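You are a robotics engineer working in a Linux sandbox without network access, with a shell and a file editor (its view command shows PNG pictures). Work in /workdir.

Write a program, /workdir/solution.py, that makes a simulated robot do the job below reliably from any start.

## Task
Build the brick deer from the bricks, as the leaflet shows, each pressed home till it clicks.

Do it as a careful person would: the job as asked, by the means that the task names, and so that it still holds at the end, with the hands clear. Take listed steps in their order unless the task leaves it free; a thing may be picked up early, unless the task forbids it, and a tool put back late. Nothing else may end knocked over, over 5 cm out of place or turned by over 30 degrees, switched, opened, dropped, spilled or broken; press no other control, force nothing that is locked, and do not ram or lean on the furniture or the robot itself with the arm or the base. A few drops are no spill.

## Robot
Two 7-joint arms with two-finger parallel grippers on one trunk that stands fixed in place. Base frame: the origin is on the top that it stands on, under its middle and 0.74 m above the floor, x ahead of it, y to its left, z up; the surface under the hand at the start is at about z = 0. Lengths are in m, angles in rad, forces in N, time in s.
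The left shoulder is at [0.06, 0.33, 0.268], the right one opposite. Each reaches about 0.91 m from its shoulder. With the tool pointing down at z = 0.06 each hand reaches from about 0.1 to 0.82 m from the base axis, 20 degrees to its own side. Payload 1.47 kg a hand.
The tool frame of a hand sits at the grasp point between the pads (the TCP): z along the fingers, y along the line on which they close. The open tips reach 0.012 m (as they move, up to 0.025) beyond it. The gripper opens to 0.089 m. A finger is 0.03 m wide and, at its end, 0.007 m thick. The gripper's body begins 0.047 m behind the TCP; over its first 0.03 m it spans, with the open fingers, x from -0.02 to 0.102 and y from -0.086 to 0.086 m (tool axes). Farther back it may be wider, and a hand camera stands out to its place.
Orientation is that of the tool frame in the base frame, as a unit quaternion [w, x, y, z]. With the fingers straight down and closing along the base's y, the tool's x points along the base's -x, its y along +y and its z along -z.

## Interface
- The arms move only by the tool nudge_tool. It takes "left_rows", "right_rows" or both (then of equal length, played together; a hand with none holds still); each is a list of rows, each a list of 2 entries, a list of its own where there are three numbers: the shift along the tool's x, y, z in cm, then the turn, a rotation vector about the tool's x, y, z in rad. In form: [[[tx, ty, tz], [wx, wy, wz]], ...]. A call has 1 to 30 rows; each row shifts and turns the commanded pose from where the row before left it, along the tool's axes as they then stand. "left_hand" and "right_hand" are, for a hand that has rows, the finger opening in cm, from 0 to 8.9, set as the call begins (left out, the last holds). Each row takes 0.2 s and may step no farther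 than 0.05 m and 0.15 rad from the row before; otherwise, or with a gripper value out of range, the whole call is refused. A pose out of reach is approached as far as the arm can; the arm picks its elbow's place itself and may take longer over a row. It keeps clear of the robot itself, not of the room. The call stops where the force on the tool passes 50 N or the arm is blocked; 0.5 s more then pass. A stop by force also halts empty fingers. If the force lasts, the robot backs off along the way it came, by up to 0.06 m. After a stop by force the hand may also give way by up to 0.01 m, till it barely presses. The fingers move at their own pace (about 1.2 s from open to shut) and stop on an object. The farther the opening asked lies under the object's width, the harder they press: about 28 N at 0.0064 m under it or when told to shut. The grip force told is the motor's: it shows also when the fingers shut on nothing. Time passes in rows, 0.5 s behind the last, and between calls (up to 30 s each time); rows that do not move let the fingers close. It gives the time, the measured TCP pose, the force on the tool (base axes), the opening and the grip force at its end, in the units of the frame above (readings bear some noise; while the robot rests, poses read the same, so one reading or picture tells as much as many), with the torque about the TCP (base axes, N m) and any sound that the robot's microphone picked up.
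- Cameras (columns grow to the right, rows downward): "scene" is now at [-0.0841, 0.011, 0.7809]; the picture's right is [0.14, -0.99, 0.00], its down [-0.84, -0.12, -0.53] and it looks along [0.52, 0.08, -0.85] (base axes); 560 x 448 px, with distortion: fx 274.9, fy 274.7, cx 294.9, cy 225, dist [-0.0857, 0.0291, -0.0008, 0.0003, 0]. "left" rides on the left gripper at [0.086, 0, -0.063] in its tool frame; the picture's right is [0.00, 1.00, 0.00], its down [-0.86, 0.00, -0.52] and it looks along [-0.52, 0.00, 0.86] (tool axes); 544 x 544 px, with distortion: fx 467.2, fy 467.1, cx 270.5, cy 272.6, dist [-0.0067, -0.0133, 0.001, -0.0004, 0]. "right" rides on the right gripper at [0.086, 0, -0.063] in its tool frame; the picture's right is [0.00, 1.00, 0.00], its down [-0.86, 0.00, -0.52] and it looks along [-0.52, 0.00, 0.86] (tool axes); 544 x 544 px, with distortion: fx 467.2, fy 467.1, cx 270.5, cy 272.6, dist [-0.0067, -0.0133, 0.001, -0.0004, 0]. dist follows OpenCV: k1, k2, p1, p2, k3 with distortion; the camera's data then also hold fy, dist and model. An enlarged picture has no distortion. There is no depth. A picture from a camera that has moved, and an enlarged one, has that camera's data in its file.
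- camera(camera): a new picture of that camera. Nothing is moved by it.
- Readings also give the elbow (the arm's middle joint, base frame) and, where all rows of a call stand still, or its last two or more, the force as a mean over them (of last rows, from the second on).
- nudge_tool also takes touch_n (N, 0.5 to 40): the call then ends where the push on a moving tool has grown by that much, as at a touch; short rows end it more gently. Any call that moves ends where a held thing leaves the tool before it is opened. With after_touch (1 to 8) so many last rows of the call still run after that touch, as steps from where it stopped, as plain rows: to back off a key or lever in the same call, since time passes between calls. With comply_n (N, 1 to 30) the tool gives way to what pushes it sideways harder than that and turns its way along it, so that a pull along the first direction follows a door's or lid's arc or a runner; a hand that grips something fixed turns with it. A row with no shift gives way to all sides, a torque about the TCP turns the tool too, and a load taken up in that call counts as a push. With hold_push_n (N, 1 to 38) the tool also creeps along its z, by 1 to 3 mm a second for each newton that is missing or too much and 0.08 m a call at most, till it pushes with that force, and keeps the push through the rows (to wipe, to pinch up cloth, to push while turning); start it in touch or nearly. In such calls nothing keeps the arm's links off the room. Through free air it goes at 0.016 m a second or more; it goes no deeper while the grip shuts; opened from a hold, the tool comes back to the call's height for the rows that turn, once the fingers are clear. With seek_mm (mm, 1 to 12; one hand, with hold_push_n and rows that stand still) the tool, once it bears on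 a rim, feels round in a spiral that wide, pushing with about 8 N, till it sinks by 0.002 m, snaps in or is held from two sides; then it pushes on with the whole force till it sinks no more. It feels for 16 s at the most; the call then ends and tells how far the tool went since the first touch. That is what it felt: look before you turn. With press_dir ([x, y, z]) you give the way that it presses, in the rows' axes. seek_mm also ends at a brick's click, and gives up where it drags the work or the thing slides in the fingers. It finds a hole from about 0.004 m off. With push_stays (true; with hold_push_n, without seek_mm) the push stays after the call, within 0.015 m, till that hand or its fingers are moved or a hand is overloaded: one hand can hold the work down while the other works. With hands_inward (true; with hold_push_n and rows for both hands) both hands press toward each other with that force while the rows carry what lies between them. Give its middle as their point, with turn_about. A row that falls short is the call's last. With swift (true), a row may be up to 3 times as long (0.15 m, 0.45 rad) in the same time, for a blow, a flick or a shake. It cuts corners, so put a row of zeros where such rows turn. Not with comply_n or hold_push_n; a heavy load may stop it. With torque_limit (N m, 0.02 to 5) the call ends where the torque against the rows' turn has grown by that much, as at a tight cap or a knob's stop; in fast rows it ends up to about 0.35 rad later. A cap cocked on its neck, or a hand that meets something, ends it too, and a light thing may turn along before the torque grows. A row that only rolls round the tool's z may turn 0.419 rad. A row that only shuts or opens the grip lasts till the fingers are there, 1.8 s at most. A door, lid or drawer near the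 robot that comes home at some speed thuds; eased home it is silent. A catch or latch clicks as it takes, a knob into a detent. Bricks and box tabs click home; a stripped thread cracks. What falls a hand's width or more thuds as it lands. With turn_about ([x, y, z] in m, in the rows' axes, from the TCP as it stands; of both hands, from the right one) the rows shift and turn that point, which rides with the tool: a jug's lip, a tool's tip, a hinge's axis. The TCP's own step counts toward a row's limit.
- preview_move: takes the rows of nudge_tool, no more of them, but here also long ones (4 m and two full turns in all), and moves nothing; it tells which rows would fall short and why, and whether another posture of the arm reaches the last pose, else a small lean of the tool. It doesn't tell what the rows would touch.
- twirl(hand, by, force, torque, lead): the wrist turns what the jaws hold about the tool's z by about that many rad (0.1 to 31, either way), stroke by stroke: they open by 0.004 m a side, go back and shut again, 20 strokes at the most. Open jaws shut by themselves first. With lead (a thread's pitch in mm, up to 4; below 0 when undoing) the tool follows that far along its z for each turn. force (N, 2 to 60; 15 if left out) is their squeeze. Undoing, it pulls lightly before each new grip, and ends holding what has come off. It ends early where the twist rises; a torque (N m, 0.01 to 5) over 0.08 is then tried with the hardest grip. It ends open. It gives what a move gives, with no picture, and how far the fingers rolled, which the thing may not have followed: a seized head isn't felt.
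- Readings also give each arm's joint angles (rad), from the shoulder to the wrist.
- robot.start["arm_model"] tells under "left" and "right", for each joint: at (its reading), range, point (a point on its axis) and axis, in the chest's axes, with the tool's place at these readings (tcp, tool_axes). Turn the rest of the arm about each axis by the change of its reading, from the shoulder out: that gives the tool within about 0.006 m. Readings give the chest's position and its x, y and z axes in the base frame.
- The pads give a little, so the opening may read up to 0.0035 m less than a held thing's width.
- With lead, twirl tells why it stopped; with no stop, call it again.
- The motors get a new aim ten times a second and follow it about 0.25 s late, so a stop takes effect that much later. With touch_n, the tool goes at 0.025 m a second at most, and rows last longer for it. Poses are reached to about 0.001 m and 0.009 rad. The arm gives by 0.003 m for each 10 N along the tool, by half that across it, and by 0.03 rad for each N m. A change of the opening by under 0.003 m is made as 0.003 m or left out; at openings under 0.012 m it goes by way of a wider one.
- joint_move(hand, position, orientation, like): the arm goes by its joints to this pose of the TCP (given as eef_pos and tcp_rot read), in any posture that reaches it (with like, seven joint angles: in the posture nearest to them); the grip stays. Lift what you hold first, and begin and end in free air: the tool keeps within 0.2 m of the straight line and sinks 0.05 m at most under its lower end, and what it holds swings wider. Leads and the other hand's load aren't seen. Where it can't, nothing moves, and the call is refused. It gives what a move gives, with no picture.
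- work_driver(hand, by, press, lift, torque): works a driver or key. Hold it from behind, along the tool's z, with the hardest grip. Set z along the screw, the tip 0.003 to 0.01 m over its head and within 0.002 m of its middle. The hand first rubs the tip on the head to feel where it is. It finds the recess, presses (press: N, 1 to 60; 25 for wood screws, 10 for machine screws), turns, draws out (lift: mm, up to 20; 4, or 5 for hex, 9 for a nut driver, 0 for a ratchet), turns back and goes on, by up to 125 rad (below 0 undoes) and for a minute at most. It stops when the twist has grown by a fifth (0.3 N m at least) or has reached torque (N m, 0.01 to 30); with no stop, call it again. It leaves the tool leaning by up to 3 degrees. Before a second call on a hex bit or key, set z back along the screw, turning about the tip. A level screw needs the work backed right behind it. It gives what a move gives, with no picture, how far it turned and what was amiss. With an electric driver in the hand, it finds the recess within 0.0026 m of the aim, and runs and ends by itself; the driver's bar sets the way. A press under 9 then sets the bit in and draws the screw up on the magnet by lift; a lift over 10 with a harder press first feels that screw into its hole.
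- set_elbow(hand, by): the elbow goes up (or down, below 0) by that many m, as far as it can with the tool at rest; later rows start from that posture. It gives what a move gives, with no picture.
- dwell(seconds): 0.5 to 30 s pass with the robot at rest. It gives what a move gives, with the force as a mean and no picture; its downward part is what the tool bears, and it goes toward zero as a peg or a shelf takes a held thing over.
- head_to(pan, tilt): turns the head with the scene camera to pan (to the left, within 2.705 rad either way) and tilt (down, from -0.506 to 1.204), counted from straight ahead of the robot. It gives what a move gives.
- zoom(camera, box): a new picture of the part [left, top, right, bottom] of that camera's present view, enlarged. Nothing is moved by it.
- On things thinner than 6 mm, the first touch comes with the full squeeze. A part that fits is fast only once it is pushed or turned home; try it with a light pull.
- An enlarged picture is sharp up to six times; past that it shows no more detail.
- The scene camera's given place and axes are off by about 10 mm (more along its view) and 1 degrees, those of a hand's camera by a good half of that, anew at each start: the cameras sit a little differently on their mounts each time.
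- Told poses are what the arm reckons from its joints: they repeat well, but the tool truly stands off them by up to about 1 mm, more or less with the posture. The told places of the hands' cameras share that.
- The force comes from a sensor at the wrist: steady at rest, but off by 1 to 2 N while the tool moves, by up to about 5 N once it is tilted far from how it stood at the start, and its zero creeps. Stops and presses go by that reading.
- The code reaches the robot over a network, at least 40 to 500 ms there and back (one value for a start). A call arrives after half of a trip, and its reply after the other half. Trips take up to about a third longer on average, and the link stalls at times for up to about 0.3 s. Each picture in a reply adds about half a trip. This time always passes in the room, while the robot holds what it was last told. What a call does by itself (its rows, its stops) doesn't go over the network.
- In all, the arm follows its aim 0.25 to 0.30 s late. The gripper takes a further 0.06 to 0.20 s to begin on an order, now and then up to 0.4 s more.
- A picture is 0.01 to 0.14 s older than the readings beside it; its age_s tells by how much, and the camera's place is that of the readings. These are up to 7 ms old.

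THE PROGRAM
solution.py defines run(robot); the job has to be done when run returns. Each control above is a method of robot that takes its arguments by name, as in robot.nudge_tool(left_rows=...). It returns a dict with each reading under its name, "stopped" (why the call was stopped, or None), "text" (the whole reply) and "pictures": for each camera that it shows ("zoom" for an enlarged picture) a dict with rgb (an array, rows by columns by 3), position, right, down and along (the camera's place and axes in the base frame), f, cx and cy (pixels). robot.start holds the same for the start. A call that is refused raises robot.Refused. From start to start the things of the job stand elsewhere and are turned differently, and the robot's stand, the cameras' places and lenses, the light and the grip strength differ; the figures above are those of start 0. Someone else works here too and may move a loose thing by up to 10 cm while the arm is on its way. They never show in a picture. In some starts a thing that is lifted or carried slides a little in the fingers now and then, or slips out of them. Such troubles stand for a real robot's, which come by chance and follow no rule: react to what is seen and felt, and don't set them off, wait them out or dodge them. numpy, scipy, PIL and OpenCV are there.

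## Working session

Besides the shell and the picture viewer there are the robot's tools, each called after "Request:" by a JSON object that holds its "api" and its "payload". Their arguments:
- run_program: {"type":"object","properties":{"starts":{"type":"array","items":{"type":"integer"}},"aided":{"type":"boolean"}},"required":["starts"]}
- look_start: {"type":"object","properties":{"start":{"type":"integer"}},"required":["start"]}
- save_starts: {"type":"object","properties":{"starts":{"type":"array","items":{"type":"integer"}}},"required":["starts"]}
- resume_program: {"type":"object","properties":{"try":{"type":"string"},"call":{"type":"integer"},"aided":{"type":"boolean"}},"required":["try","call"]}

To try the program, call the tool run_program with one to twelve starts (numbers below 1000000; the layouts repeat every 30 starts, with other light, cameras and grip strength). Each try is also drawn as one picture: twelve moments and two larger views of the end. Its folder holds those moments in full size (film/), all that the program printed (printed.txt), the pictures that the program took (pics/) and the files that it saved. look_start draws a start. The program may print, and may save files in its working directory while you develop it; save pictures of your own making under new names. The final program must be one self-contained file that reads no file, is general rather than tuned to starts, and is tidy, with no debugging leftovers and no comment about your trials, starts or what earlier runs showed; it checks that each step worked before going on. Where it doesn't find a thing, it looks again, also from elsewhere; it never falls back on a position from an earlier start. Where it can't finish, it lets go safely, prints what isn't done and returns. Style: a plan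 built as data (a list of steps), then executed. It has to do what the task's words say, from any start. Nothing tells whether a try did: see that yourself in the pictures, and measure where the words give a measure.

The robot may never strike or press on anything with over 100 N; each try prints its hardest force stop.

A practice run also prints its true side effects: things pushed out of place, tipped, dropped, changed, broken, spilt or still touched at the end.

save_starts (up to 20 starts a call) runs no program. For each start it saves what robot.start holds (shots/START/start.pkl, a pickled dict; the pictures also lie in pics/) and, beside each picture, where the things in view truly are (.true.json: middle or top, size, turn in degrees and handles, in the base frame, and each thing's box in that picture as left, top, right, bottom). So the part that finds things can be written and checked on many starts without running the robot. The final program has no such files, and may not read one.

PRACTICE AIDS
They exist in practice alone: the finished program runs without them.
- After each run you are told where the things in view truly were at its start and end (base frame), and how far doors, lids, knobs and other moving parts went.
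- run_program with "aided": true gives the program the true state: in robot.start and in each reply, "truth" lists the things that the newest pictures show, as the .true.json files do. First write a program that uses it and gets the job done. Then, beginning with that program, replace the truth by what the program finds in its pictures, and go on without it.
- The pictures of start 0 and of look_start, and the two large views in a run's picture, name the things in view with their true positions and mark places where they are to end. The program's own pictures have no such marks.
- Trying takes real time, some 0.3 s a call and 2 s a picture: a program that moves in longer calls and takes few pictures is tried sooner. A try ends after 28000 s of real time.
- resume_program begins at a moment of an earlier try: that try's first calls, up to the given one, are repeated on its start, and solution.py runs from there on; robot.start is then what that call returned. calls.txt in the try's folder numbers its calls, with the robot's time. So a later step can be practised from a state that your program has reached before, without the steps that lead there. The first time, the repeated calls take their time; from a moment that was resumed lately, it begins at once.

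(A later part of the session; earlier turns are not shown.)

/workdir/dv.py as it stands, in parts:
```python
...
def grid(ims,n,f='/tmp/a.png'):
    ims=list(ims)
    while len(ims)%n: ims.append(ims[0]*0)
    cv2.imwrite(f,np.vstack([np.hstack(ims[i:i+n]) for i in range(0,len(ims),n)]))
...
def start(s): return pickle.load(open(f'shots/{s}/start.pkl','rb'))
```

```bash
cd /workdir && cat src/10_base.py src/20_solids.py
```

```text
"""Builds the brick deer of the leaflet on its base plate."""

import itertools
from collections import namedtuple

import cv2
import numpy as np
from scipy.optimize import least_squares
from scipy.sparse.csgraph import dijkstra
from scipy.spatial.transform import Rotation

PITCH = 0.016
BRICK = 0.0192
PLATE = 0.0064
STUD_HEIGHT = 0.00415
STUD_RADIUS = 0.0046
BORE_RADIUS = 0.00292
PLAY = 0.00025
SLOPE_LIP = 0.004


# ---------------------------------------------------------------- poses

def pose(position=(0, 0, 0), turn=(0, 0, 0)):
    """A 4x4 pose from a position and a rotation vector."""
    result = np.eye(4)
    result[:3, :3] = cv2.Rodrigues(np.array(turn, float))[0]
    result[:3, 3] = position
    return result


def flat(x, y, yaw, z=0.0):
    return pose((x, y, z), (0, 0, yaw))


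def inverse(frame):
    result = np.eye(4)
    result[:3, :3] = frame[:3, :3].T
    result[:3, 3] = -frame[:3, :3].T @ frame[:3, 3]
    return result


def apply(frame, points):
    return np.asarray(points) @ frame[:3, :3].T + frame[:3, 3]


def turn_of(frame):
    return Rotation.from_matrix(frame[..., :3, :3]).as_rotvec()


def yaw_of(frame):
    return np.arctan2(frame[1, 0], frame[0, 0])


def raised(frame, height):
    return pose((0, 0, height)) @ frame


def gap(first, second):
    """Distance and angle between two poses."""
    step = inverse(first) @ second
    return np.linalg.norm(step[:3, 3]), np.linalg.norm(turn_of(step))


def unit(vectors):
    return vectors / np.maximum(np.linalg.norm(vectors, axis=-1, keepdims=True), 1e-12)
# ---------------------------------------------------------------- solids

class Solid:
    """A convex (x, z) profile drawn out along y, with hollow studs on it and points along its edges."""

    def __init__(self, profile, width, studs=(), spacing=0.002):
        profile = np.array(profile, float)
        count = len(profile)
        self.corners = np.array([(x, side * width / 2, z) for side in (-1, 1) for x, z in profile])
        self.studs = np.array(studs, float).reshape(-1, 3)
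        sides = unit(np.roll(profile, -1, 0) - profile)
        self.normals = np.array([(dz, 0, -dx) for dx, dz in sides] + [(0, 1, 0), (0, -1, 0)], float)
        self.offsets = (self.corners @ self.normals.T).max(0)
        self.low, self.high = self.corners.min(0), self.corners.max(0)
        self.size = self.high - self.low
        self.middle = (self.low + self.high) / 2
        pairs = [(i, i + count) for i in range(count)]
        pairs += [(i + k, (i + 1) % count + k) for i in range(count) for k in (0, count)]
        points, tangents = [], []
        for a, b in self.corners[np.array(pairs)]:
            steps = max(int(np.linalg.norm(b - a) / spacing), 2)
            points.append(a + np.outer((np.arange(steps) + 0.5) / steps, b - a))
            tangents.append(np.tile(unit(b - a), (steps, 1)))
        straight = sum(map(len, points))
        hull = [self.corners]
        for stud in self.studs:
            for radius in (BORE_RADIUS, STUD_RADIUS):
                steps = max(int(6 * radius / spacing), 6)
                angle = (np.arange(steps) + 0.5) * 2 * np.pi / steps
                ring = np.c_[np.cos(angle), np.sin(angle), 0 * angle]
                points.append(stud + radius * ring + (0, 0, STUD_HEIGHT))
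                tangents.append(np.cross((0, 0, 1), ring))
            hull.append(points[-1])
        self.points, self.tangents, self.hull = np.vstack(points), np.vstack(tangents), np.vstack(hull)
        self.on_stud = np.arange(len(self.points)) >= straight

    def hides(self, eye, points):
        """Which of the points are hidden from the eye (all in the solid's own frame)."""
        rays = eye - points
        rays = unit(rays)
        reach = np.linalg.norm(eye - points, axis=1)
        room = self.offsets - 0.00005 - points @ self.normals.T
        rate = rays @ self.normals.T
        cut = room / np.where(np.abs(rate) < 1e-9, 1e-9, rate)
        enter = np.where(rate <= -1e-9, cut, 0).max(1)
        leave = np.minimum(np.where(rate > -1e-9, cut, np.inf).min(1), reach)
        hidden = leave > np.maximum(enter, 0)
        if len(self.studs):
            rise = np.where(np.abs(rays[:, 2]) < 1e-6, 1e-6, rays[:, 2])
            ends = (self.high[2] + np.array([[0], [STUD_HEIGHT - 0.0002]]) - points[:, 2]) / rise
            first, last = np.maximum(ends.min(0), 0), ends.max(0)
            test = np.flatnonzero(~hidden & (last > 0))
            apart = self.studs[None, :, :2] - points[test, None, :2]
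            way = rays[test, None, :2]
            nearest = (apart * way).sum(2) / np.maximum((way * way).sum(2), 1e-9)
            nearest = np.clip(nearest, first[test, None], last[test, None])
            hidden[test] = (np.linalg.norm(apart - nearest[..., None] * way, axis=2) < STUD_RADIUS + 0.0003).any(1)
        return hidden


def block(length, width, height, studs=(), spacing=0.002):
    half = length / 2
    return Solid([(-half, 0), (half, 0), (half, height), (-half, height)], width, studs, spacing)


def studded(columns, rows, height, spacing=0.002):
    studs = [((i - (columns - 1) / 2) * PITCH, (j - (rows - 1) / 2) * PITCH, height)
             for i in range(columns) for j in range(rows)]
    return block(columns * PITCH - 2 * PLAY, rows * PITCH - 2 * PLAY, height, studs, spacing)


def sloped():
    half = PITCH - PLAY
    profile = [(-half, 0), (half, 0), (half, SLOPE_LIP), (0, BRICK), (-half, BRICK)]
    return Solid(profile, 2 * half, [(-PITCH / 2, side * PITCH / 2, BRICK) for side in (-1, 1)])


Body = namedtuple("Body", "solid pose")
Kind = namedtuple("Kind", "solid colour symmetry")

BASE = studded(10, 6, PLATE, 0.003)
TWO_BY_TWO = studded(2, 2, BRICK)
KINDS = {
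    "black 2x2": Kind(TWO_BY_TWO, "black", 4),
    "brown 2x2": Kind(TWO_BY_TWO, "brown", 4),
    "white 2x2": Kind(TWO_BY_TWO, "white", 4),
    "white slope": Kind(sloped(), "white", 1),
    "brown 2x3": Kind(studded(3, 2, BRICK), "brown", 2),
    "brown 2x6": Kind(studded(6, 2, BRICK), "brown", 2),
    "brown 2x4 plate": Kind(studded(4, 2, PLATE), "brown", 2),
    "beige 1x2": Kind(studded(2, 1, BRICK), "beige", 2),
    "beige 1x4 plate": Kind(studded(4, 1, PLATE), "beige", 2),
}


def finger_reach(opening):
    """How far the fingertips stand beyond the TCP; they swing on 55 mm links."""
    return np.sqrt(0.055 ** 2 - (opening / 2 - 0.009) ** 2) - 0.03


PAD = block(0.031, 0.008, 0.07, spacing=0.05)
RIB = block(0.02, 0.015, 0.06, spacing=0.05)
KNUCKLE = block(0.03, 0.05, 0.05, spacing=0.05)


def fingers(tool, opening):
    """The fingers as bodies, for what they hide from a camera."""
    bodies = []
    for side in (-1, 1):
        for solid, behind in ((PAD, 0.0), (RIB, 0.009), (KNUCKLE, 0.036)):
            place = (0, side * (opening + solid.size[1]) / 2, finger_reach(opening) - behind - solid.size[2])
            bodies.append(Body(solid, tool @ pose(place)))
    return bodies


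def moved(frame, bodies):
    return [Body(body.solid, frame @ body.pose) for body in bodies]


def hidden_by(bodies, eye, points):
    hidden = np.zeros(len(points), bool)
    for body in bodies:
        back = inverse(body.pose)
        rest = np.flatnonzero(~hidden)
        hidden[rest] = body.solid.hides(apply(back, eye), apply(back, points[rest]))
    return hidden
```

```bash
cd /workdir && cat src/30_vision.py src/40_arms.py; cat dv.py exp_common.py
```

```text
# ---------------------------------------------------------------- pictures and edge fitting

def told_pose(picture):
    frame = np.eye(4)
    axes = np.c_[picture["right"], picture["down"], picture["along"]]
    frame[:3, :3] = Rotation.from_matrix(axes).as_matrix()
    frame[:3, 3] = picture["position"]
    return frame


class View:
    """A picture without distortion, with its camera and its edge strengths."""

    def __init__(self, picture, correction=np.eye(4)):
        self.f = picture["f"]
        self.centre = np.array([picture["cx"], picture["cy"]])
        self.told = told_pose(picture)
        self.pose = self.told @ correction
        self.rgb = np.asarray(picture["rgb"])
        self.shape = np.array(self.rgb.shape[1::-1])
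        if picture.get("dist") is not None:
            lens = np.array([[self.f, 0, picture["cx"]], [0, picture["fy"], picture["cy"]], [0, 0, 1]])
            ideal = np.array([[self.f, 0, picture["cx"]], [0, self.f, picture["cy"]], [0, 0, 1]])
            maps = cv2.initUndistortRectifyMap(lens, np.array(picture["dist"], float), None, ideal,
                                               self.rgb.shape[1::-1], cv2.CV_32FC1)
            self.rgb = cv2.remap(self.rgb, *maps, cv2.INTER_CUBIC, borderMode=cv2.BORDER_REPLICATE)
        self.smooth = cv2.GaussianBlur(self.rgb.astype(np.float32), (0, 0), 0.8)
        across = cv2.Scharr(self.smooth, -1, 1, 0, scale=1 / 32)
        down = cv2.Scharr(self.smooth, -1, 0, 1, scale=1 / 32)
        self.tensor = np.dstack([(across * across).sum(2), (across * down).sum(2), (down * down).sum(2)])
        self.slope = np.sqrt(self.tensor[..., 0] + self.tensor[..., 2])
        self.noise = max(float(np.percentile(self.slope, 35)), 0.4)

    @property
    def eye(self):
        return self.pose[:3, 3]

    def project(self, points):
        local = (points - self.eye) @ self.pose[:3, :3]
        return self.centre + self.f * local[..., :2] / np.maximum(local[..., 2:], 1e-3)

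    def ground(self, pixels, height=0.0):
        """Where the rays of these pixels meet a level plane."""
        slant = (np.asarray(pixels, float) - self.centre) / self.f
        rays = slant @ self.pose[:3, :2].T + self.pose[:3, 2]
        return self.eye + rays * (height - self.eye[2]) / np.minimum(rays[..., 2:], -1e-3)

    def shows(self, pixels, margin=3):
        return ((pixels >= margin) & (pixels <= self.shape - 1 - margin)).all(-1)

    def scale(self, point):
        """Pixels to the metre at this point."""
        return self.f / max((point - self.eye) @ self.pose[:3, 2], 0.02)

    def normals(self, points, tangents):
        along = unit(self.project(points + 1e-4 * tangents) - self.project(points))
        return np.stack([-along[..., 1], along[..., 0]], -1)

    def edge_strength(self, pixels, normals):
        """Strength of an edge across these normals, in units of the picture's grain."""
        xx, xy, yy = np.moveaxis(sample(self.tensor, pixels), -1, 0)
        across = xx * normals[..., 0] ** 2 + 2 * xy * normals[..., 0] * normals[..., 1] + yy * normals[..., 1] ** 2
        return np.sqrt(np.maximum(across - 2 * (xx + yy - across), 0)) / self.noise


def sample(image, pixels):
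    listed = pixels.reshape(-1, 2).astype(np.float32)
    padded = np.zeros((len(listed) // 1024 + 1, 1024, 2), np.float32)
    padded.reshape(-1, 2)[:len(listed)] = listed
    values = cv2.remap(image, padded, None, cv2.INTER_LINEAR)
    return values.reshape(-1, *image.shape[2:])[:len(listed)].reshape(pixels.shape[:-1] + image.shape[2:])


Outline = namedtuple("Outline", "points tangents owner on_stud")
Matches = namedtuple("Matches", "points normals targets weights")
Fit = namedtuple("Fit", "pose support outline agrees")


def outline(view, model, frame, covers=()):
    """The model's edge points that the view shows, in the model's frame."""
    points = np.vstack([apply(body.pose, body.solid.points) for body in model])
    tangents = np.vstack([body.solid.tangents @ body.pose[:3, :3].T for body in model])
    owner = np.concatenate([np.full(len(body.solid.points), i) for i, body in enumerate(model)])
    on_stud = np.concatenate([body.solid.on_stud for body in model])
    placed = apply(frame, points)
    end_on = np.abs((unit(placed - view.eye) * (tangents @ frame[:3, :3].T)).sum(1)) > 0.97
    keep = np.flatnonzero(view.shows(view.project(placed), 4) & ~end_on)
    keep = keep[~hidden_by(moved(frame, model) + list(covers), view.eye, placed[keep])]
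    return Outline(points[keep], tangents[keep], owner[keep], on_stud[keep])


def match_edges(view, lines, frame, reach):
    """For each outline point, the likeliest edge within reach pixels along its normal."""
    placed = apply(frame, lines.points)
    pixels = view.project(placed)
    normals = view.normals(placed, lines.tangents @ frame[:3, :3].T)
    steps = np.arange(-np.ceil(reach) - 1, np.ceil(reach) + 2)
    tangents = normals[:, None, ::-1] * (1, -1)
    probes = pixels[:, None] + steps[:, None] * normals[:, None]
    strength = sum(view.edge_strength(probes + side * tangents, normals[:, None]) for side in (-1.5, 0, 1.5)) / 3
    inner = strength[:, 1:-1]
    peak = (inner >= strength[:, :-2]) & (inner > strength[:, 2:]) & (inner > 1.5)
    clarity = inner ** 2 / (inner ** 2 + 12)
    best = (peak * clarity * inner ** 0.25 * np.exp(-(steps[1:-1] / reach) ** 2)).argmax(1)
    rows = np.arange(len(best))
    before, here, after = (strength[rows, best + k] for k in range(3))
    shift = steps[best + 1] + 0.5 * (before - after) / np.minimum(before - 2 * here + after, -1e-6) * peak[rows, best]
    return Matches(lines.points, normals, (normals * pixels).sum(1) + shift, peak[rows, best] * clarity[rows, best])


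def misses(view, matches, frame):
    return (view.project(apply(frame, matches.points)) * matches.normals).sum(1) - matches.targets


def fit(view, model, guess, freedom, reach, covers=()):
    """Moves a model onto the picture's edges.

    freedom: how far (m, rad) it is expected to be from the guess along and about its own axes;
    reach: how far (m) from their places its edges are first looked for.
    """
    frame, change = guess, np.zeros(6)
    stiffness = np.diag(np.maximum(freedom, 1e-7) ** -2.0)
    scale = view.scale(apply(guess, apply(model[-1].pose, model[-1].solid.middle)))
    finest = max(2.0, 0.0004 * scale)
    widths = np.geomspace(max(reach * scale, finest), finest, 5)
    for stage, width in enumerate(widths):
        if stage % 2 == 0:
            lines = outline(view, model, frame, covers)
            if len(lines.points) < 12:
                return Fit(guess, 0.0, lines, np.zeros(len(lines.points)))
        matches = match_edges(view, lines, frame, width)
        for tolerance in (1.2 * width, 0.9 * width, 0.7 * width):
            error = misses(view, matches, frame)
            nudged = [misses(view, matches, frame @ pose(step[:3], step[3:])) for step in 1e-5 * np.eye(6)]
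            slopes = (np.transpose(nudged) - error[:, None]) / 1e-5
            weights = matches.weights * np.maximum(1 - (error / tolerance) ** 2, 0) ** 2 / width ** 2
            change -= np.linalg.solve(slopes.T @ (weights[:, None] * slopes) + stiffness,
                                      slopes.T @ (weights * error) + stiffness @ change)
            frame = guess @ pose(change[:3], change[3:])
    agrees = matches.weights * np.exp(-(misses(view, matches, frame) / (0.7 * finest)) ** 2)
    return Fit(frame, float(agrees.mean()), lines, agrees)
# ---------------------------------------------------------------- the arms

# Balls that cover an upright arm: link, then x, y (towards the other arm) and z from the shoulder, and radius.
LINK_BALLS = np.array([
    (0, 0, 0, -0.265, 0.06), (0, 0, 0, -0.2, 0.05), (0, 0, 0, -0.14, 0.05), (0, 0, 0, -0.07, 0.05),
    (0, 0, 0, 0, 0.055), (1, 0, 0.075, 0, 0.052), (1, 0, 0.08, 0.06, 0.048), (1, 0, 0.075, 0.135, 0.05),
    (1, 0, 0, 0.135, 0.052), (1, 0, 0, 0.19, 0.048), (2, 0.02, 0, 0.245, 0.05), (2, 0.0525, 0, 0.293, 0.052),
    (3, 0.0525, -0.072, 0.293, 0.048), (3, 0.015, -0.072, 0.345, 0.045), (3, -0.025, -0.07, 0.4, 0.047),
    (3, -0.025, 0, 0.41, 0.045), (3, -0.025, 0, 0.47, 0.042), (4, -0.025, -0.005, 0.52, 0.042),
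    (4, -0.025, -0.045, 0.575, 0.038), (4, -0.025, -0.055, 0.6355, 0.04), (5, -0.025, 0, 0.6355, 0.043),
    (5, -0.065, 0, 0.635, 0.043), (5, -0.101, 0, 0.63, 0.045), (5, -0.101, 0, 0.69, 0.042)])
TRUNK_BALLS = slice(0, 10)
OUTER_BALLS = slice(19, None)
SWIVELS = (0.0, -0.35, 0.35, -0.7, 0.7, -1.1, 1.1)


def hand_balls(opening):
    """Balls (x, y, z, radius in the tool frame) that cover the gripper, its fingers and its camera."""
    half, tip = opening / 2, finger_reach(opening)
    balls = [(0, 0, -0.14, 0.042), (0.086, 0, -0.066, 0.022), (0.07, 0, -0.095, 0.016), (0.05, 0, -0.125, 0.016)]
    for side in (-1, 1):
        balls += [(0, side * 0.018, -0.1, 0.04), (0, side * 0.02, -0.066, 0.024),
                  (0, side * (half + 0.022), tip - 0.07, 0.022), (0, side * (half + 0.014), tip - 0.048, 0.016),
                  (0, side * (half + 0.008), tip - 0.03, 0.008), (0, side * (half + 0.007), tip - 0.019, 0.007)]
        balls += [(x, side * (half + 0.004), tip - back, 0.004)
                  for x in (-0.011, -0.004, 0.004, 0.011) for back in (0.004, 0.012, 0.022)]
    return np.array(balls)


def solid_balls(body):
    """Balls that fill a brick."""
    radius = min(body.solid.size.min(), PITCH) / 2
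    spans = [np.linspace(low + radius, high - radius, int(round((high - low) / PITCH + 0.1)) or 1)
             for low, high in zip(body.solid.low, body.solid.high)]
    centres = apply(body.pose, list(itertools.product(*spans)))
    return np.c_[centres, np.full(len(centres), radius + 0.003)]


class Arm:
    """Kinematics of one arm, for many postures at once, and what is known of its state."""

    def __init__(self, name, start):
        model, chest = start["arm_model"][name], np.array(start["chest position"])
        self.name = name
        self.side = 1 if name == "left" else -1
        self.axes, self.points = unit(np.array(model["axis"])), np.array(model["point"]) + chest
        upright = self.frames(-np.array([model["at"]]))[0]
        self.axes = np.einsum("nij,nj->ni", upright[:, :3, :3], self.axes)
        self.points = np.einsum("nij,nj->ni", upright[:, :3, :3], self.points) + upright[:, :3, 3]
        tool = pose(np.array(model["tcp"]) + chest)
        tool[:3, :3] = Rotation.from_matrix(np.transpose(model["tool_axes"])).as_matrix()
        self.tip = upright[-1] @ tool
        self.shoulder = self.points[0]
        self.limits = np.array(model["range"]) + np.outer((0.08, 0.08, 0.08, 0.05, 0.08, 0.08, 0.15), (1, -1))
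        self.limits[3, 0] = 0.56
        self.mount = inverse(tool) @ told_pose(start["pictures"][name])
        self.correction = np.eye(4)
        self.calibrated = False
        self.held = None
        self.read(start)
        self.aim = self.tool

    def read(self, reply):
        w, x, y, z = reply[self.name + "_tcp_rot"]
        self.tool = pose(reply[self.name + "_eef_pos"], Rotation.from_quat((x, y, z, w)).as_rotvec())
        self.joints = np.array(reply[self.name + "_joint angles"])
        self.opening = float(np.clip(reply[self.name + "_gripper_width"], 0, 0.089))
        self.force = np.array(reply[self.name + "_wrist_force"])

    def frames(self, joints):
        result = np.zeros((len(joints), 7, 4, 4))
        result[..., 3, 3] = 1
        skew = np.cross(np.eye(3)[None], self.axes[:, None])
        sine, cosine = np.sin(joints)[..., None, None], np.cos(joints)[..., None, None]
        result[..., :3, :3] = np.eye(3) + sine * skew + (1 - cosine) * (skew @ skew)
        result[..., :3, 3] = self.points - np.einsum("nkij,kj->nki", result[..., :3, :3], self.points)
        for i in range(1, 7):
            result[:, i] = result[:, i - 1] @ result[:, i]
        return result

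    def tools(self, joints):
        return self.frames(joints)[:, -1] @ self.tip

    def converge(self, joints, goals, rounds, keep_swivel=False):
        """Steps towards the goals with the least joint motion, as the robot does; also tells which arrived."""
        for count in range(rounds + 1):
            frames = self.frames(joints)
            tools = frames[:, -1] @ self.tip
            twist = goals[:, :3, :3] @ tools[:, :3, :3].transpose(0, 2, 1)
            error = np.c_[goals[:, :3, 3] - tools[:, :3, 3], 0.3 * turn_of(twist)]
            remaining = np.abs(error).max(1)
            if count == rounds or remaining.max() < 1e-5:
                break
            axes = np.einsum("nkij,kj->nki", frames[..., :3, :3], self.axes)
            points = np.einsum("nkij,kj->nki", frames[..., :3, :3], self.points) + frames[..., :3, 3]
            rates = np.concatenate([np.cross(axes, tools[:, None, :3, 3] - points), 0.3 * axes], 2)
            if keep_swivel:
                rates[:, 2] = 0
            damping = (1e-6 + 0.02 * np.minimum(remaining, 0.1))[:, None, None] * np.eye(6)
            step = (rates @ np.linalg.solve(rates.transpose(0, 2, 1) @ rates + damping, error[..., None]))[..., 0]
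            joints = joints + step * np.minimum(1, 0.5 / np.maximum(np.abs(step).max(1, keepdims=True), 1e-9))
            joints[:, :6] = np.clip(joints[:, :6], *self.limits[:6].T)
        return joints, (remaining < 3e-4) & (np.abs(joints[:, 6]) < self.limits[6, 1])

    def postures(self, goals, swivels=SWIVELS):
        """Elbow-up postures that reach the goals, and the goal that each belongs to."""
        goals = np.array(goals).reshape(-1, 4, 4)
        wrists = goals[:, :3, 3] - 0.247 * goals[:, :3, 2] - self.shoulder
        which = np.repeat(np.flatnonzero(np.linalg.norm(wrists, axis=1) < 0.725), len(swivels))
        if not len(which):
            return np.zeros((0, 7)), which
        joints = np.tile((0.0, 0.1, 0.0, 1.9, 0.0, 1.0, 0.0), (len(which), 1))
        joints[:, 2] = np.resize(swivels, len(which))
        joints[:, 0] = np.arctan2(wrists[which, 1], wrists[which, 0]) * self.axes[0, 2] - joints[:, 2]
        rest = self.tools(joints)[:, :3, :3].transpose(0, 2, 1) @ goals[which, :3, :3]
        joints[:, 6] = np.arctan2(rest[:, 1, 0] - rest[:, 0, 1], rest[:, 0, 0] + rest[:, 1, 1]) * self.axes[6, 2]
        joints, _ = self.converge(joints, goals[which], 22, True)
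        joints[:, 6] = (joints[:, 6] + np.pi) % (2 * np.pi) - np.pi
        joints, arrived = self.converge(joints, goals[which], 0, True)
        return joints[arrived], which[arrived]

    def balls(self, joints, opening, held=None):
        """Centres (postures x balls x 3) and radii of the balls that cover the arm and what it holds."""
        frames = self.frames(joints)
        links = frames[:, LINK_BALLS[:, 0].astype(int)]
        upright = self.shoulder + LINK_BALLS[:, 1:4] * (1, -self.side, 1)
        arm = np.einsum("nkij,kj->nki", links[..., :3, :3], upright) + links[..., :3, 3]
        local = hand_balls(opening) if held is None else np.vstack([hand_balls(opening), solid_balls(held)])
        tools = frames[:, -1] @ self.tip
        hand = local[:, :3] @ tools[:, :3, :3].transpose(0, 2, 1) + tools[:, None, :3, 3]
        return np.concatenate([arm, hand], 1), np.r_[LINK_BALLS[:, 4], local[:, 3]]

    def effort(self, first, second):
        return np.linalg.norm((second - first) * (1.5, 1.5, 1, 1, 0.6, 0.6, 0.4), axis=-1)


# ---------------------------------------------------------------- keeping clear of things

Box = namedtuple("Box", "pose half margin")

POST_BOXES = [Box(pose((0, 0, 0.03)), (0.046, 0.046, 0.03), 0.006),
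              Box(pose((0, 0, 0.107)), (0.092, 0.024, 0.018), 0.008)]
POST_BALLS = np.array([(0.01 - 0.17 * t, 0, 0.1 + 0.6 * t, 0.035) for t in np.linspace(0, 1, 16)]
                      + [(-0.13, 0, 0.8, 0.14)])
ROOM_LOW, ROOM_HIGH = np.array((-0.36, -0.85, -1.0)), np.array((1.1, 0.85, 0.95))
TRAVEL_CLEARANCE = 0.008


def box_around(body, margin=0.001):
    low, high = body.solid.hull.min(0), body.solid.hull.max(0)
    return Box(body.pose @ pose((low + high) / 2), (high - low) / 2, margin)


def box_distance(box, points):
    beyond = np.abs(apply(inverse(box.pose), points)) - box.half
    return np.linalg.norm(np.maximum(beyond, 0), axis=-1) + np.minimum(beyond.max(-1), 0) - box.margin


class Space:
    """What one arm has to keep clear of, with a given opening and load."""

    def __init__(self, arm, boxes, balls, opening, held=None):
        self.arm, self.opening, self.held = arm, opening, held
        self.boxes, self.balls = boxes + POST_BOXES, np.vstack([balls, POST_BALLS])

    def clearance(self, joints):
        """The least distance from anything, up to 5 cm, for each posture."""
        centres, radii = self.arm.balls(joints, self.opening, self.held)
        trunk, outer = centres[:, TRUNK_BALLS], centres[:, OUTER_BALLS]
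        own = np.linalg.norm(outer[:, :, None] - trunk[:, None], axis=3) - radii[OUTER_BALLS, None] - radii[TRUNK_BALLS]
        centres, radii = centres[:, 5:], radii[5:]
        room = np.minimum(centres - ROOM_LOW, ROOM_HIGH - centres).min(2)
        room = np.minimum(room, centres[..., 2] + np.where(radii < 0.012, 0.004, -0.004)) - radii
        points, sizes, room = centres.reshape(-1, 3), np.tile(radii, len(joints)), np.minimum(room, 0.05).ravel()
        for box in self.boxes:
            span = np.linalg.norm(box.half) + box.margin + 0.11
            near = np.flatnonzero(((points - box.pose[:3, 3]) ** 2).sum(1) < span ** 2)
            room[near] = np.minimum(room[near], box_distance(box, points[near]) - sizes[near])
        balls = self.balls[:, :3]
        apart = np.sqrt(np.maximum((points ** 2).sum(1)[:, None] + (balls ** 2).sum(1) - 2 * points @ balls.T, 0))
        room = np.minimum(room, (apart - self.balls[:, 3]).min(1) - sizes)
        return np.minimum(room.reshape(len(joints), -1).min(1), own.min((1, 2)) - 0.015)

    def rise(self, joints, height):
        """Moves the tools straight up: the postures at the top and the least clearance on the way."""
        starts, room = self.arm.tools(joints), self.clearance(joints)
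        for part in np.linspace(0, 1, int(height / 0.015) + 2)[1:]:
            going = np.flatnonzero(room > 0)
            if not len(going):
                break
            joints = joints.copy()
            joints[going], arrived = self.arm.converge(joints[going], raised(starts[going], part * height), 4)
            room[going] = np.where(arrived, np.minimum(room[going], self.clearance(joints[going])), -1)
        return joints, room

    def joins(self, first, second):
        """Whether a straight move of the joints is clear; from a tight spot it must not get any tighter."""
        steps = int(np.abs((second - first) * (1.5, 1.5, 1, 1, 0.6, 0.6, 0.3)).max() / 0.03) + 3
        path = np.linspace(first, second, steps)
        wanted = min(TRAVEL_CLEARANCE, self.clearance(path[[0, -1]]).min() - 0.001)
        return self.clearance(path[2::5]).min() > wanted and self.clearance(path).min() > wanted

    def route(self, first, last, attempt=0):
        """Postures to go through from one posture to another, or None."""
        if self.joins(first, last):
            return [last]
        ends = np.array([first, last])
        nodes = [ends]
        for height in (0.04, 0.1, 0.2, 0.3):
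            tools = raised(self.arm.tools(ends), height)
            nodes += [self.arm.converge(ends, tools, 12)[0], self.arm.converge(ends, tools, 12, True)[0]]
        chance = np.random.default_rng(attempt)
        blend = first + chance.random((260, 1)) * (last - first)
        spread = chance.normal(size=(260, 7)) * chance.uniform(0.1, 0.7 + 0.2 * attempt, (260, 1))
        nodes = np.clip(np.vstack(nodes + [blend + spread * (1, 1, 0.7, 1, 0.5, 1, 1)]), *self.arm.limits.T)
        usable = (self.clearance(nodes) > TRAVEL_CLEARANCE + 0.003) & (self.arm.tools(nodes)[:, 2, 2] < -0.3)
        nodes = np.vstack([ends, nodes[2:][usable[2:]]])
        costs = self.arm.effort(nodes[:, None], nodes[None]) + 0.4
        costs[0, 1] = costs[1, 0] = 0
        checked = set()
        for _ in range(250):
            before = dijkstra(costs, indices=0, return_predecessors=True)[1]
            chain = [1]
            while before[chain[0]] >= 0:
                chain.insert(0, before[chain[0]])
            if chain[0] != 0:
                break
            for a, b in zip(chain, chain[1:]):
                if (a, b) not in checked and not self.joins(nodes[a], nodes[b]):
                    costs[a, b] = costs[b, a] = 0
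                    break
                checked.add((a, b))
            else:
                return list(nodes[chain[1:]])
        return None
import json,pickle,glob,sys,time
from dev import *
np.set_printoptions(precision=4,suppress=True,linewidth=170)
def load(f):
    c=json.load(open(f[:-4]+'.json')); c['rgb']=cv2.imread(f)[...,::-1].copy(); return c
def drawfit(img,view,ft,sc=1):
    uv=view.project(apply(ft.pose,ft.outline.points))
    for (u,v),a in zip(uv,ft.agrees):
        cv2.circle(img,(int(((u+.5)*sc-.5)*16),int(((v+.5)*sc-.5)*16)),16,(0,255,255) if a>0.4 else (0,0,255),-1,cv2.LINE_AA,4)
def canvas(view,sc=1): return cv2.resize(view.rgb[...,::-1],None,fx=sc,fy=sc,interpolation=cv2.INTER_CUBIC)
def grid(ims,n,f='/tmp/a.png'):
    ims=list(ims)
    while len(ims)%n: ims.append(ims[0]*0)
    cv2.imwrite(f,np.vstack([np.hstack(ims[i:i+n]) for i in range(0,len(ims),n)]))
def p6(T): return np.r_[T[:3,3]*1000,np.degrees(turn_of(T))].round(2)
NAMES={'black two-by-two brick':'black 2x2','brown two-by-two brick':'brown 2x2','white two-by-two brick':'white 2x2','white two-by-two sloped brick':'white slope','brown two-by-three brick':'brown 2x3','brown two-by-six brick':'brown 2x6','brown two-by-four building plate':'brown 2x4 plate','beige one-by-two brick':'beige 1x2','beige one-by-four building plate':'beige 1x4 plate','green base plate':'base'}
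def truth(s):
    th={}
    for k in [s]+[int(d.split('/')[1]) for d in glob.glob('shots/*') if int(d.split('/')[1])%30==s%30]:
      for f in glob.glob(f'shots/{k}/pics/*.true.json'):
        for t in json.load(open(f))['things']:
            if not any(n==t['name'] and np.hypot(c[0]-t['centre'][0],c[1]-t['centre'][1])<.025 for n,c in th): th[(t['name'],tuple(t['centre']))]=t
    return [(NAMES.get(t['name'],t['name']),flat(t['centre'][0],t['centre'][1],np.radians(t['yaw']))) for t in th.values()]
def start(s): return pickle.load(open(f'shots/{s}/start.pkl','rb'))
import numpy as np, cv2, pickle
from scipy.spatial.transform import Rotation as Ro
np.set_printoptions(precision=4,suppress=True,linewidth=150)
DOWN3=np.diag([-1.,1,-1])
def rz(a): return Ro.from_euler('z',a).as_matrix()
def tip(w): return 0.012+np.sqrt(.055**2-(.035465-(.0889-w)/2)**2)-.042039
def rpose(r,h):
    q=r[h+'_tcp_rot']; return np.array(r[h+'_eef_pos']),Ro.from_quat([q[1],q[2],q[3],q[0]]).as_matrix()
def rows_to(p0,R0,p,R,step=0.045):
    w=Ro.from_matrix(R0.T@R).as_rotvec()
    n=int(max(np.linalg.norm(p-p0)/step,np.linalg.norm(w)/0.14))+1
    rows=[];Rc=R0
    for i in range(n):
        rows.append([[float(x) for x in Rc.T@(p-p0)/n*100],[float(x) for x in w/n]])
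        Rc=Rc@Ro.from_rotvec(w/n).as_matrix()
    return rows
Z=[[0,0,0],[0,0,0]]
class B:
    def __init__(s,robot):
        s.robot=robot; s.r=robot.start; s.cmd={h:rpose(s.r,h) for h in ('left','right')}
    def go(s,h,p,R,step=0.045,hand=None,settle=2,**k):
        p0,R0=s.cmd[h]; p=np.array(p,float)
        if hand is not None: k[h+'_hand']=hand
        rows=rows_to(p0,R0,p,R,step)
        s.r=s.robot.nudge_tool(**{h+'_rows':(rows+[Z]*settle)[:30]},**k)
        pm,Rm=rpose(s.r,h)
        if s.r['stopped']:
            d=p-p0; t=(pm-p0)@d/(d@d); s.cmd[h]=(p0+t*d,R)
        elif np.linalg.norm(pm-p)>0.004: s.cmd[h]=(pm,Rm)
        else: s.cmd[h]=(p,R)
        return s.r
    def sync(s,h): s.cmd[h]=rpose(s.r,h)
    def rows(s,h,rows,hand=None,**k):
        if hand is not None: k[h+'_hand']=hand
        s.r=s.robot.nudge_tool(**{h+'_rows':rows},**k); return s.r
    def show(s,h,tag=''):
        r=s.r
        extra=[l[:230] for l in r['text'].split('\n') if not l.startswith(('left_','right_','chest','head','time','truth',h+' joints','stopped'))]
        print(tag,r[h+'_eef_pos'],r[h+'_tcp_rot'],'F',r[h+'_wrist_force'],'w',r[h+'_gripper_width'],r[h+'_grip_force'],'STOP:'+r['stopped'][:100] if r['stopped'] else '',extra)
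```

View /workdir/start0/pics/000_scene.png

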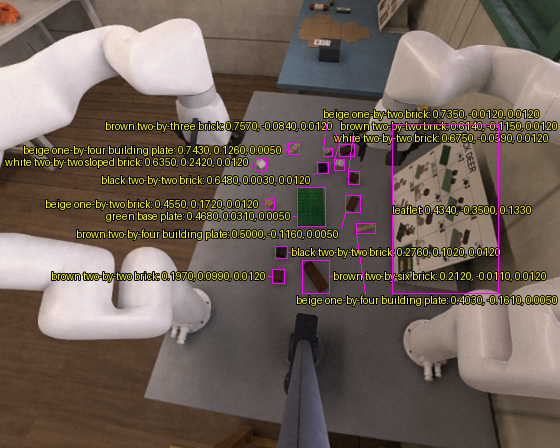

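```bash
cd /workdir && cat > /tmp/m.py <<'E'
import sys; sys.path.insert(0,'/workdir')
from dv import *
for k in range(0,30,6):
    grid([start(s)['pictures']['scene']['rgb'][...,::-1] for s in range(k,k+6)],3,f'/tmp/sc{k//6}.png')
E
python3 /tmp/m.py; ls runs; ls shots/1 shots/1/pics; cat shots/1/pics/000_scene.true.json | head -50
```

```text
002_start1
004_start0
005_start0
006_start0
007_start0
008_start0
009_start0
010_start0
011_start0
shots/1:
pics
start.pkl

shots/1/pics:
000_left.json
000_left.png
000_left.true.json
000_right.json
000_right.png
000_right.true.json
000_scene.json
000_scene.png
000_scene.true.json
{"time_s": 0.0, "things": [{"name": "green base plate", "centre": [0.673, 0.157, 0.005], "size": [0.16, 0.096, 0.011], "yaw": -64.0, "tilt": 0, "foot_top_z": [0.0, 0.011], "box": [273, 173, 312, 192]}, {"name": "black two-by-two brick", "centre": [0.33, 0.251, 0.012], "size": [0.032, 0.032, 0.023], "yaw": 72.0, "tilt": 0, "foot_top_z": [0.0, 0.023], "box": [245, 236, 257, 248]}, {"name": "black two-by-two brick", "centre": [0.797, 0.154, 0.012], "size": [0.032, 0.032, 0.023], "yaw": 112.0, "tilt": 0, "foot_top_z": [0.0, 0.023]}, {"name": "brown two-by-two brick", "centre": [0.514, -0.085, 0.012], "size": [0.032, 0.032, 0.023], "yaw": 27.0, "tilt": 0, "foot_top_z": [0.0, 0.023], "box": [340, 209, 350, 220]}, {"name": "brown two-by-two brick", "centre": [0.843, -0.051, 0.012], "size": [0.032, 0.032, 0.023], "yaw": 58.0, "tilt": 0, "foot_top_z": [0.0, 0.023], "box": [336, 154, 346, 163]}, {"name": "brown two-by-six brick", "centre": [0.358, -0.061, 0.012], "size": [0.096, 0.032, 0.023], "yaw": -166.0, "tilt": 0, "foot_top_z": [0.0, 0.023], "box": [329, 235, 343, 261]}, {"name": "white two-by-two sloped brick", "centre": [0.454, -0.045, 0.012], "size": [0.032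, 0.032, 0.023], "yaw": -179.0, "tilt": 0, "foot_top_z": [0.0, 0.023], "box": [329, 220, 338, 230]}, {"name": "white two-by-two brick", "centre": [0.586, -0.07, 0.012], "size": [0.032, 0.032, 0.023], "yaw": 119.0, "tilt": 0, "foot_top_z": [0.0, 0.023], "box": [337, 195, 348, 204]}, {"name": "brown two-by-two brick", "centre": [0.75, 0.014, 0.012], "size": [0.032, 0.032, 0.023], "yaw": 67.0, "tilt": 0, "foot_top_z": [0.0, 0.023], "box": [321, 165, 331, 175]}, {"name": "brown two-by-three brick", "centre": [0.653, -0.184, 0.012], "size": [0.048, 0.032, 0.023], "yaw": 148.0, "tilt": 0, "foot_top_z": [0.0, 0.023], "box": [365, 185, 376, 197]}, {"name": "brown two-by-four building plate", "centre": [0.221, -0.019, 0.005], "size": [0.064, 0.032, 0.011], "yaw": -43.0, "tilt": 0, "foot_top_z": [0.0, 0.011], "box": [310, 272, 330, 291]}, {"name": "beige one-by-two brick", "centre": [0.642, -0.067, 0.012], "size": [0.032, 0.016, 0.023], "yaw": -94.0, "tilt": 0, "foot_top_z": [0.0, 0.023], "box": [338, 187, 346, 193]}, {"name": "beige one-by-two brick", "centre": [0.612, 0.03, 0.012], "size": [0.032, 0.016, 0.023], "yaw": 15.0, "tilt": 0, "foot_top_z": [0.0, 0.023], "box": [316, 187, 321, 196]}, {"name": "beige one-by-four building plate", "centre": [0.379, 0.032, 0.005], "size": [0.064, 0.016, 0.011], "yaw": -68.0, "tilt": 0, "foot_top_z": [0.0, 0.011], "box": [302, 236, 320, 244]}, {"name": "beige one-by-four building plate", "centre": [0.715, -0.075, 0.005], "size": [0.064, 0.016, 0.011], "yaw": 66.0, "tilt": 0, "foot_top_z": [0.0, 0.011], "box": [338, 174, 352, 183]}, {"name": "leaflet", "centre": [0.63, -0.348, 0.133], "size": [0.42, 0.193, 0.265], "yaw": 176.0, "tilt": 0, "foot_top_z": [0.0, 0.265], "box": [383, 145, 462, 249]}]}
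```

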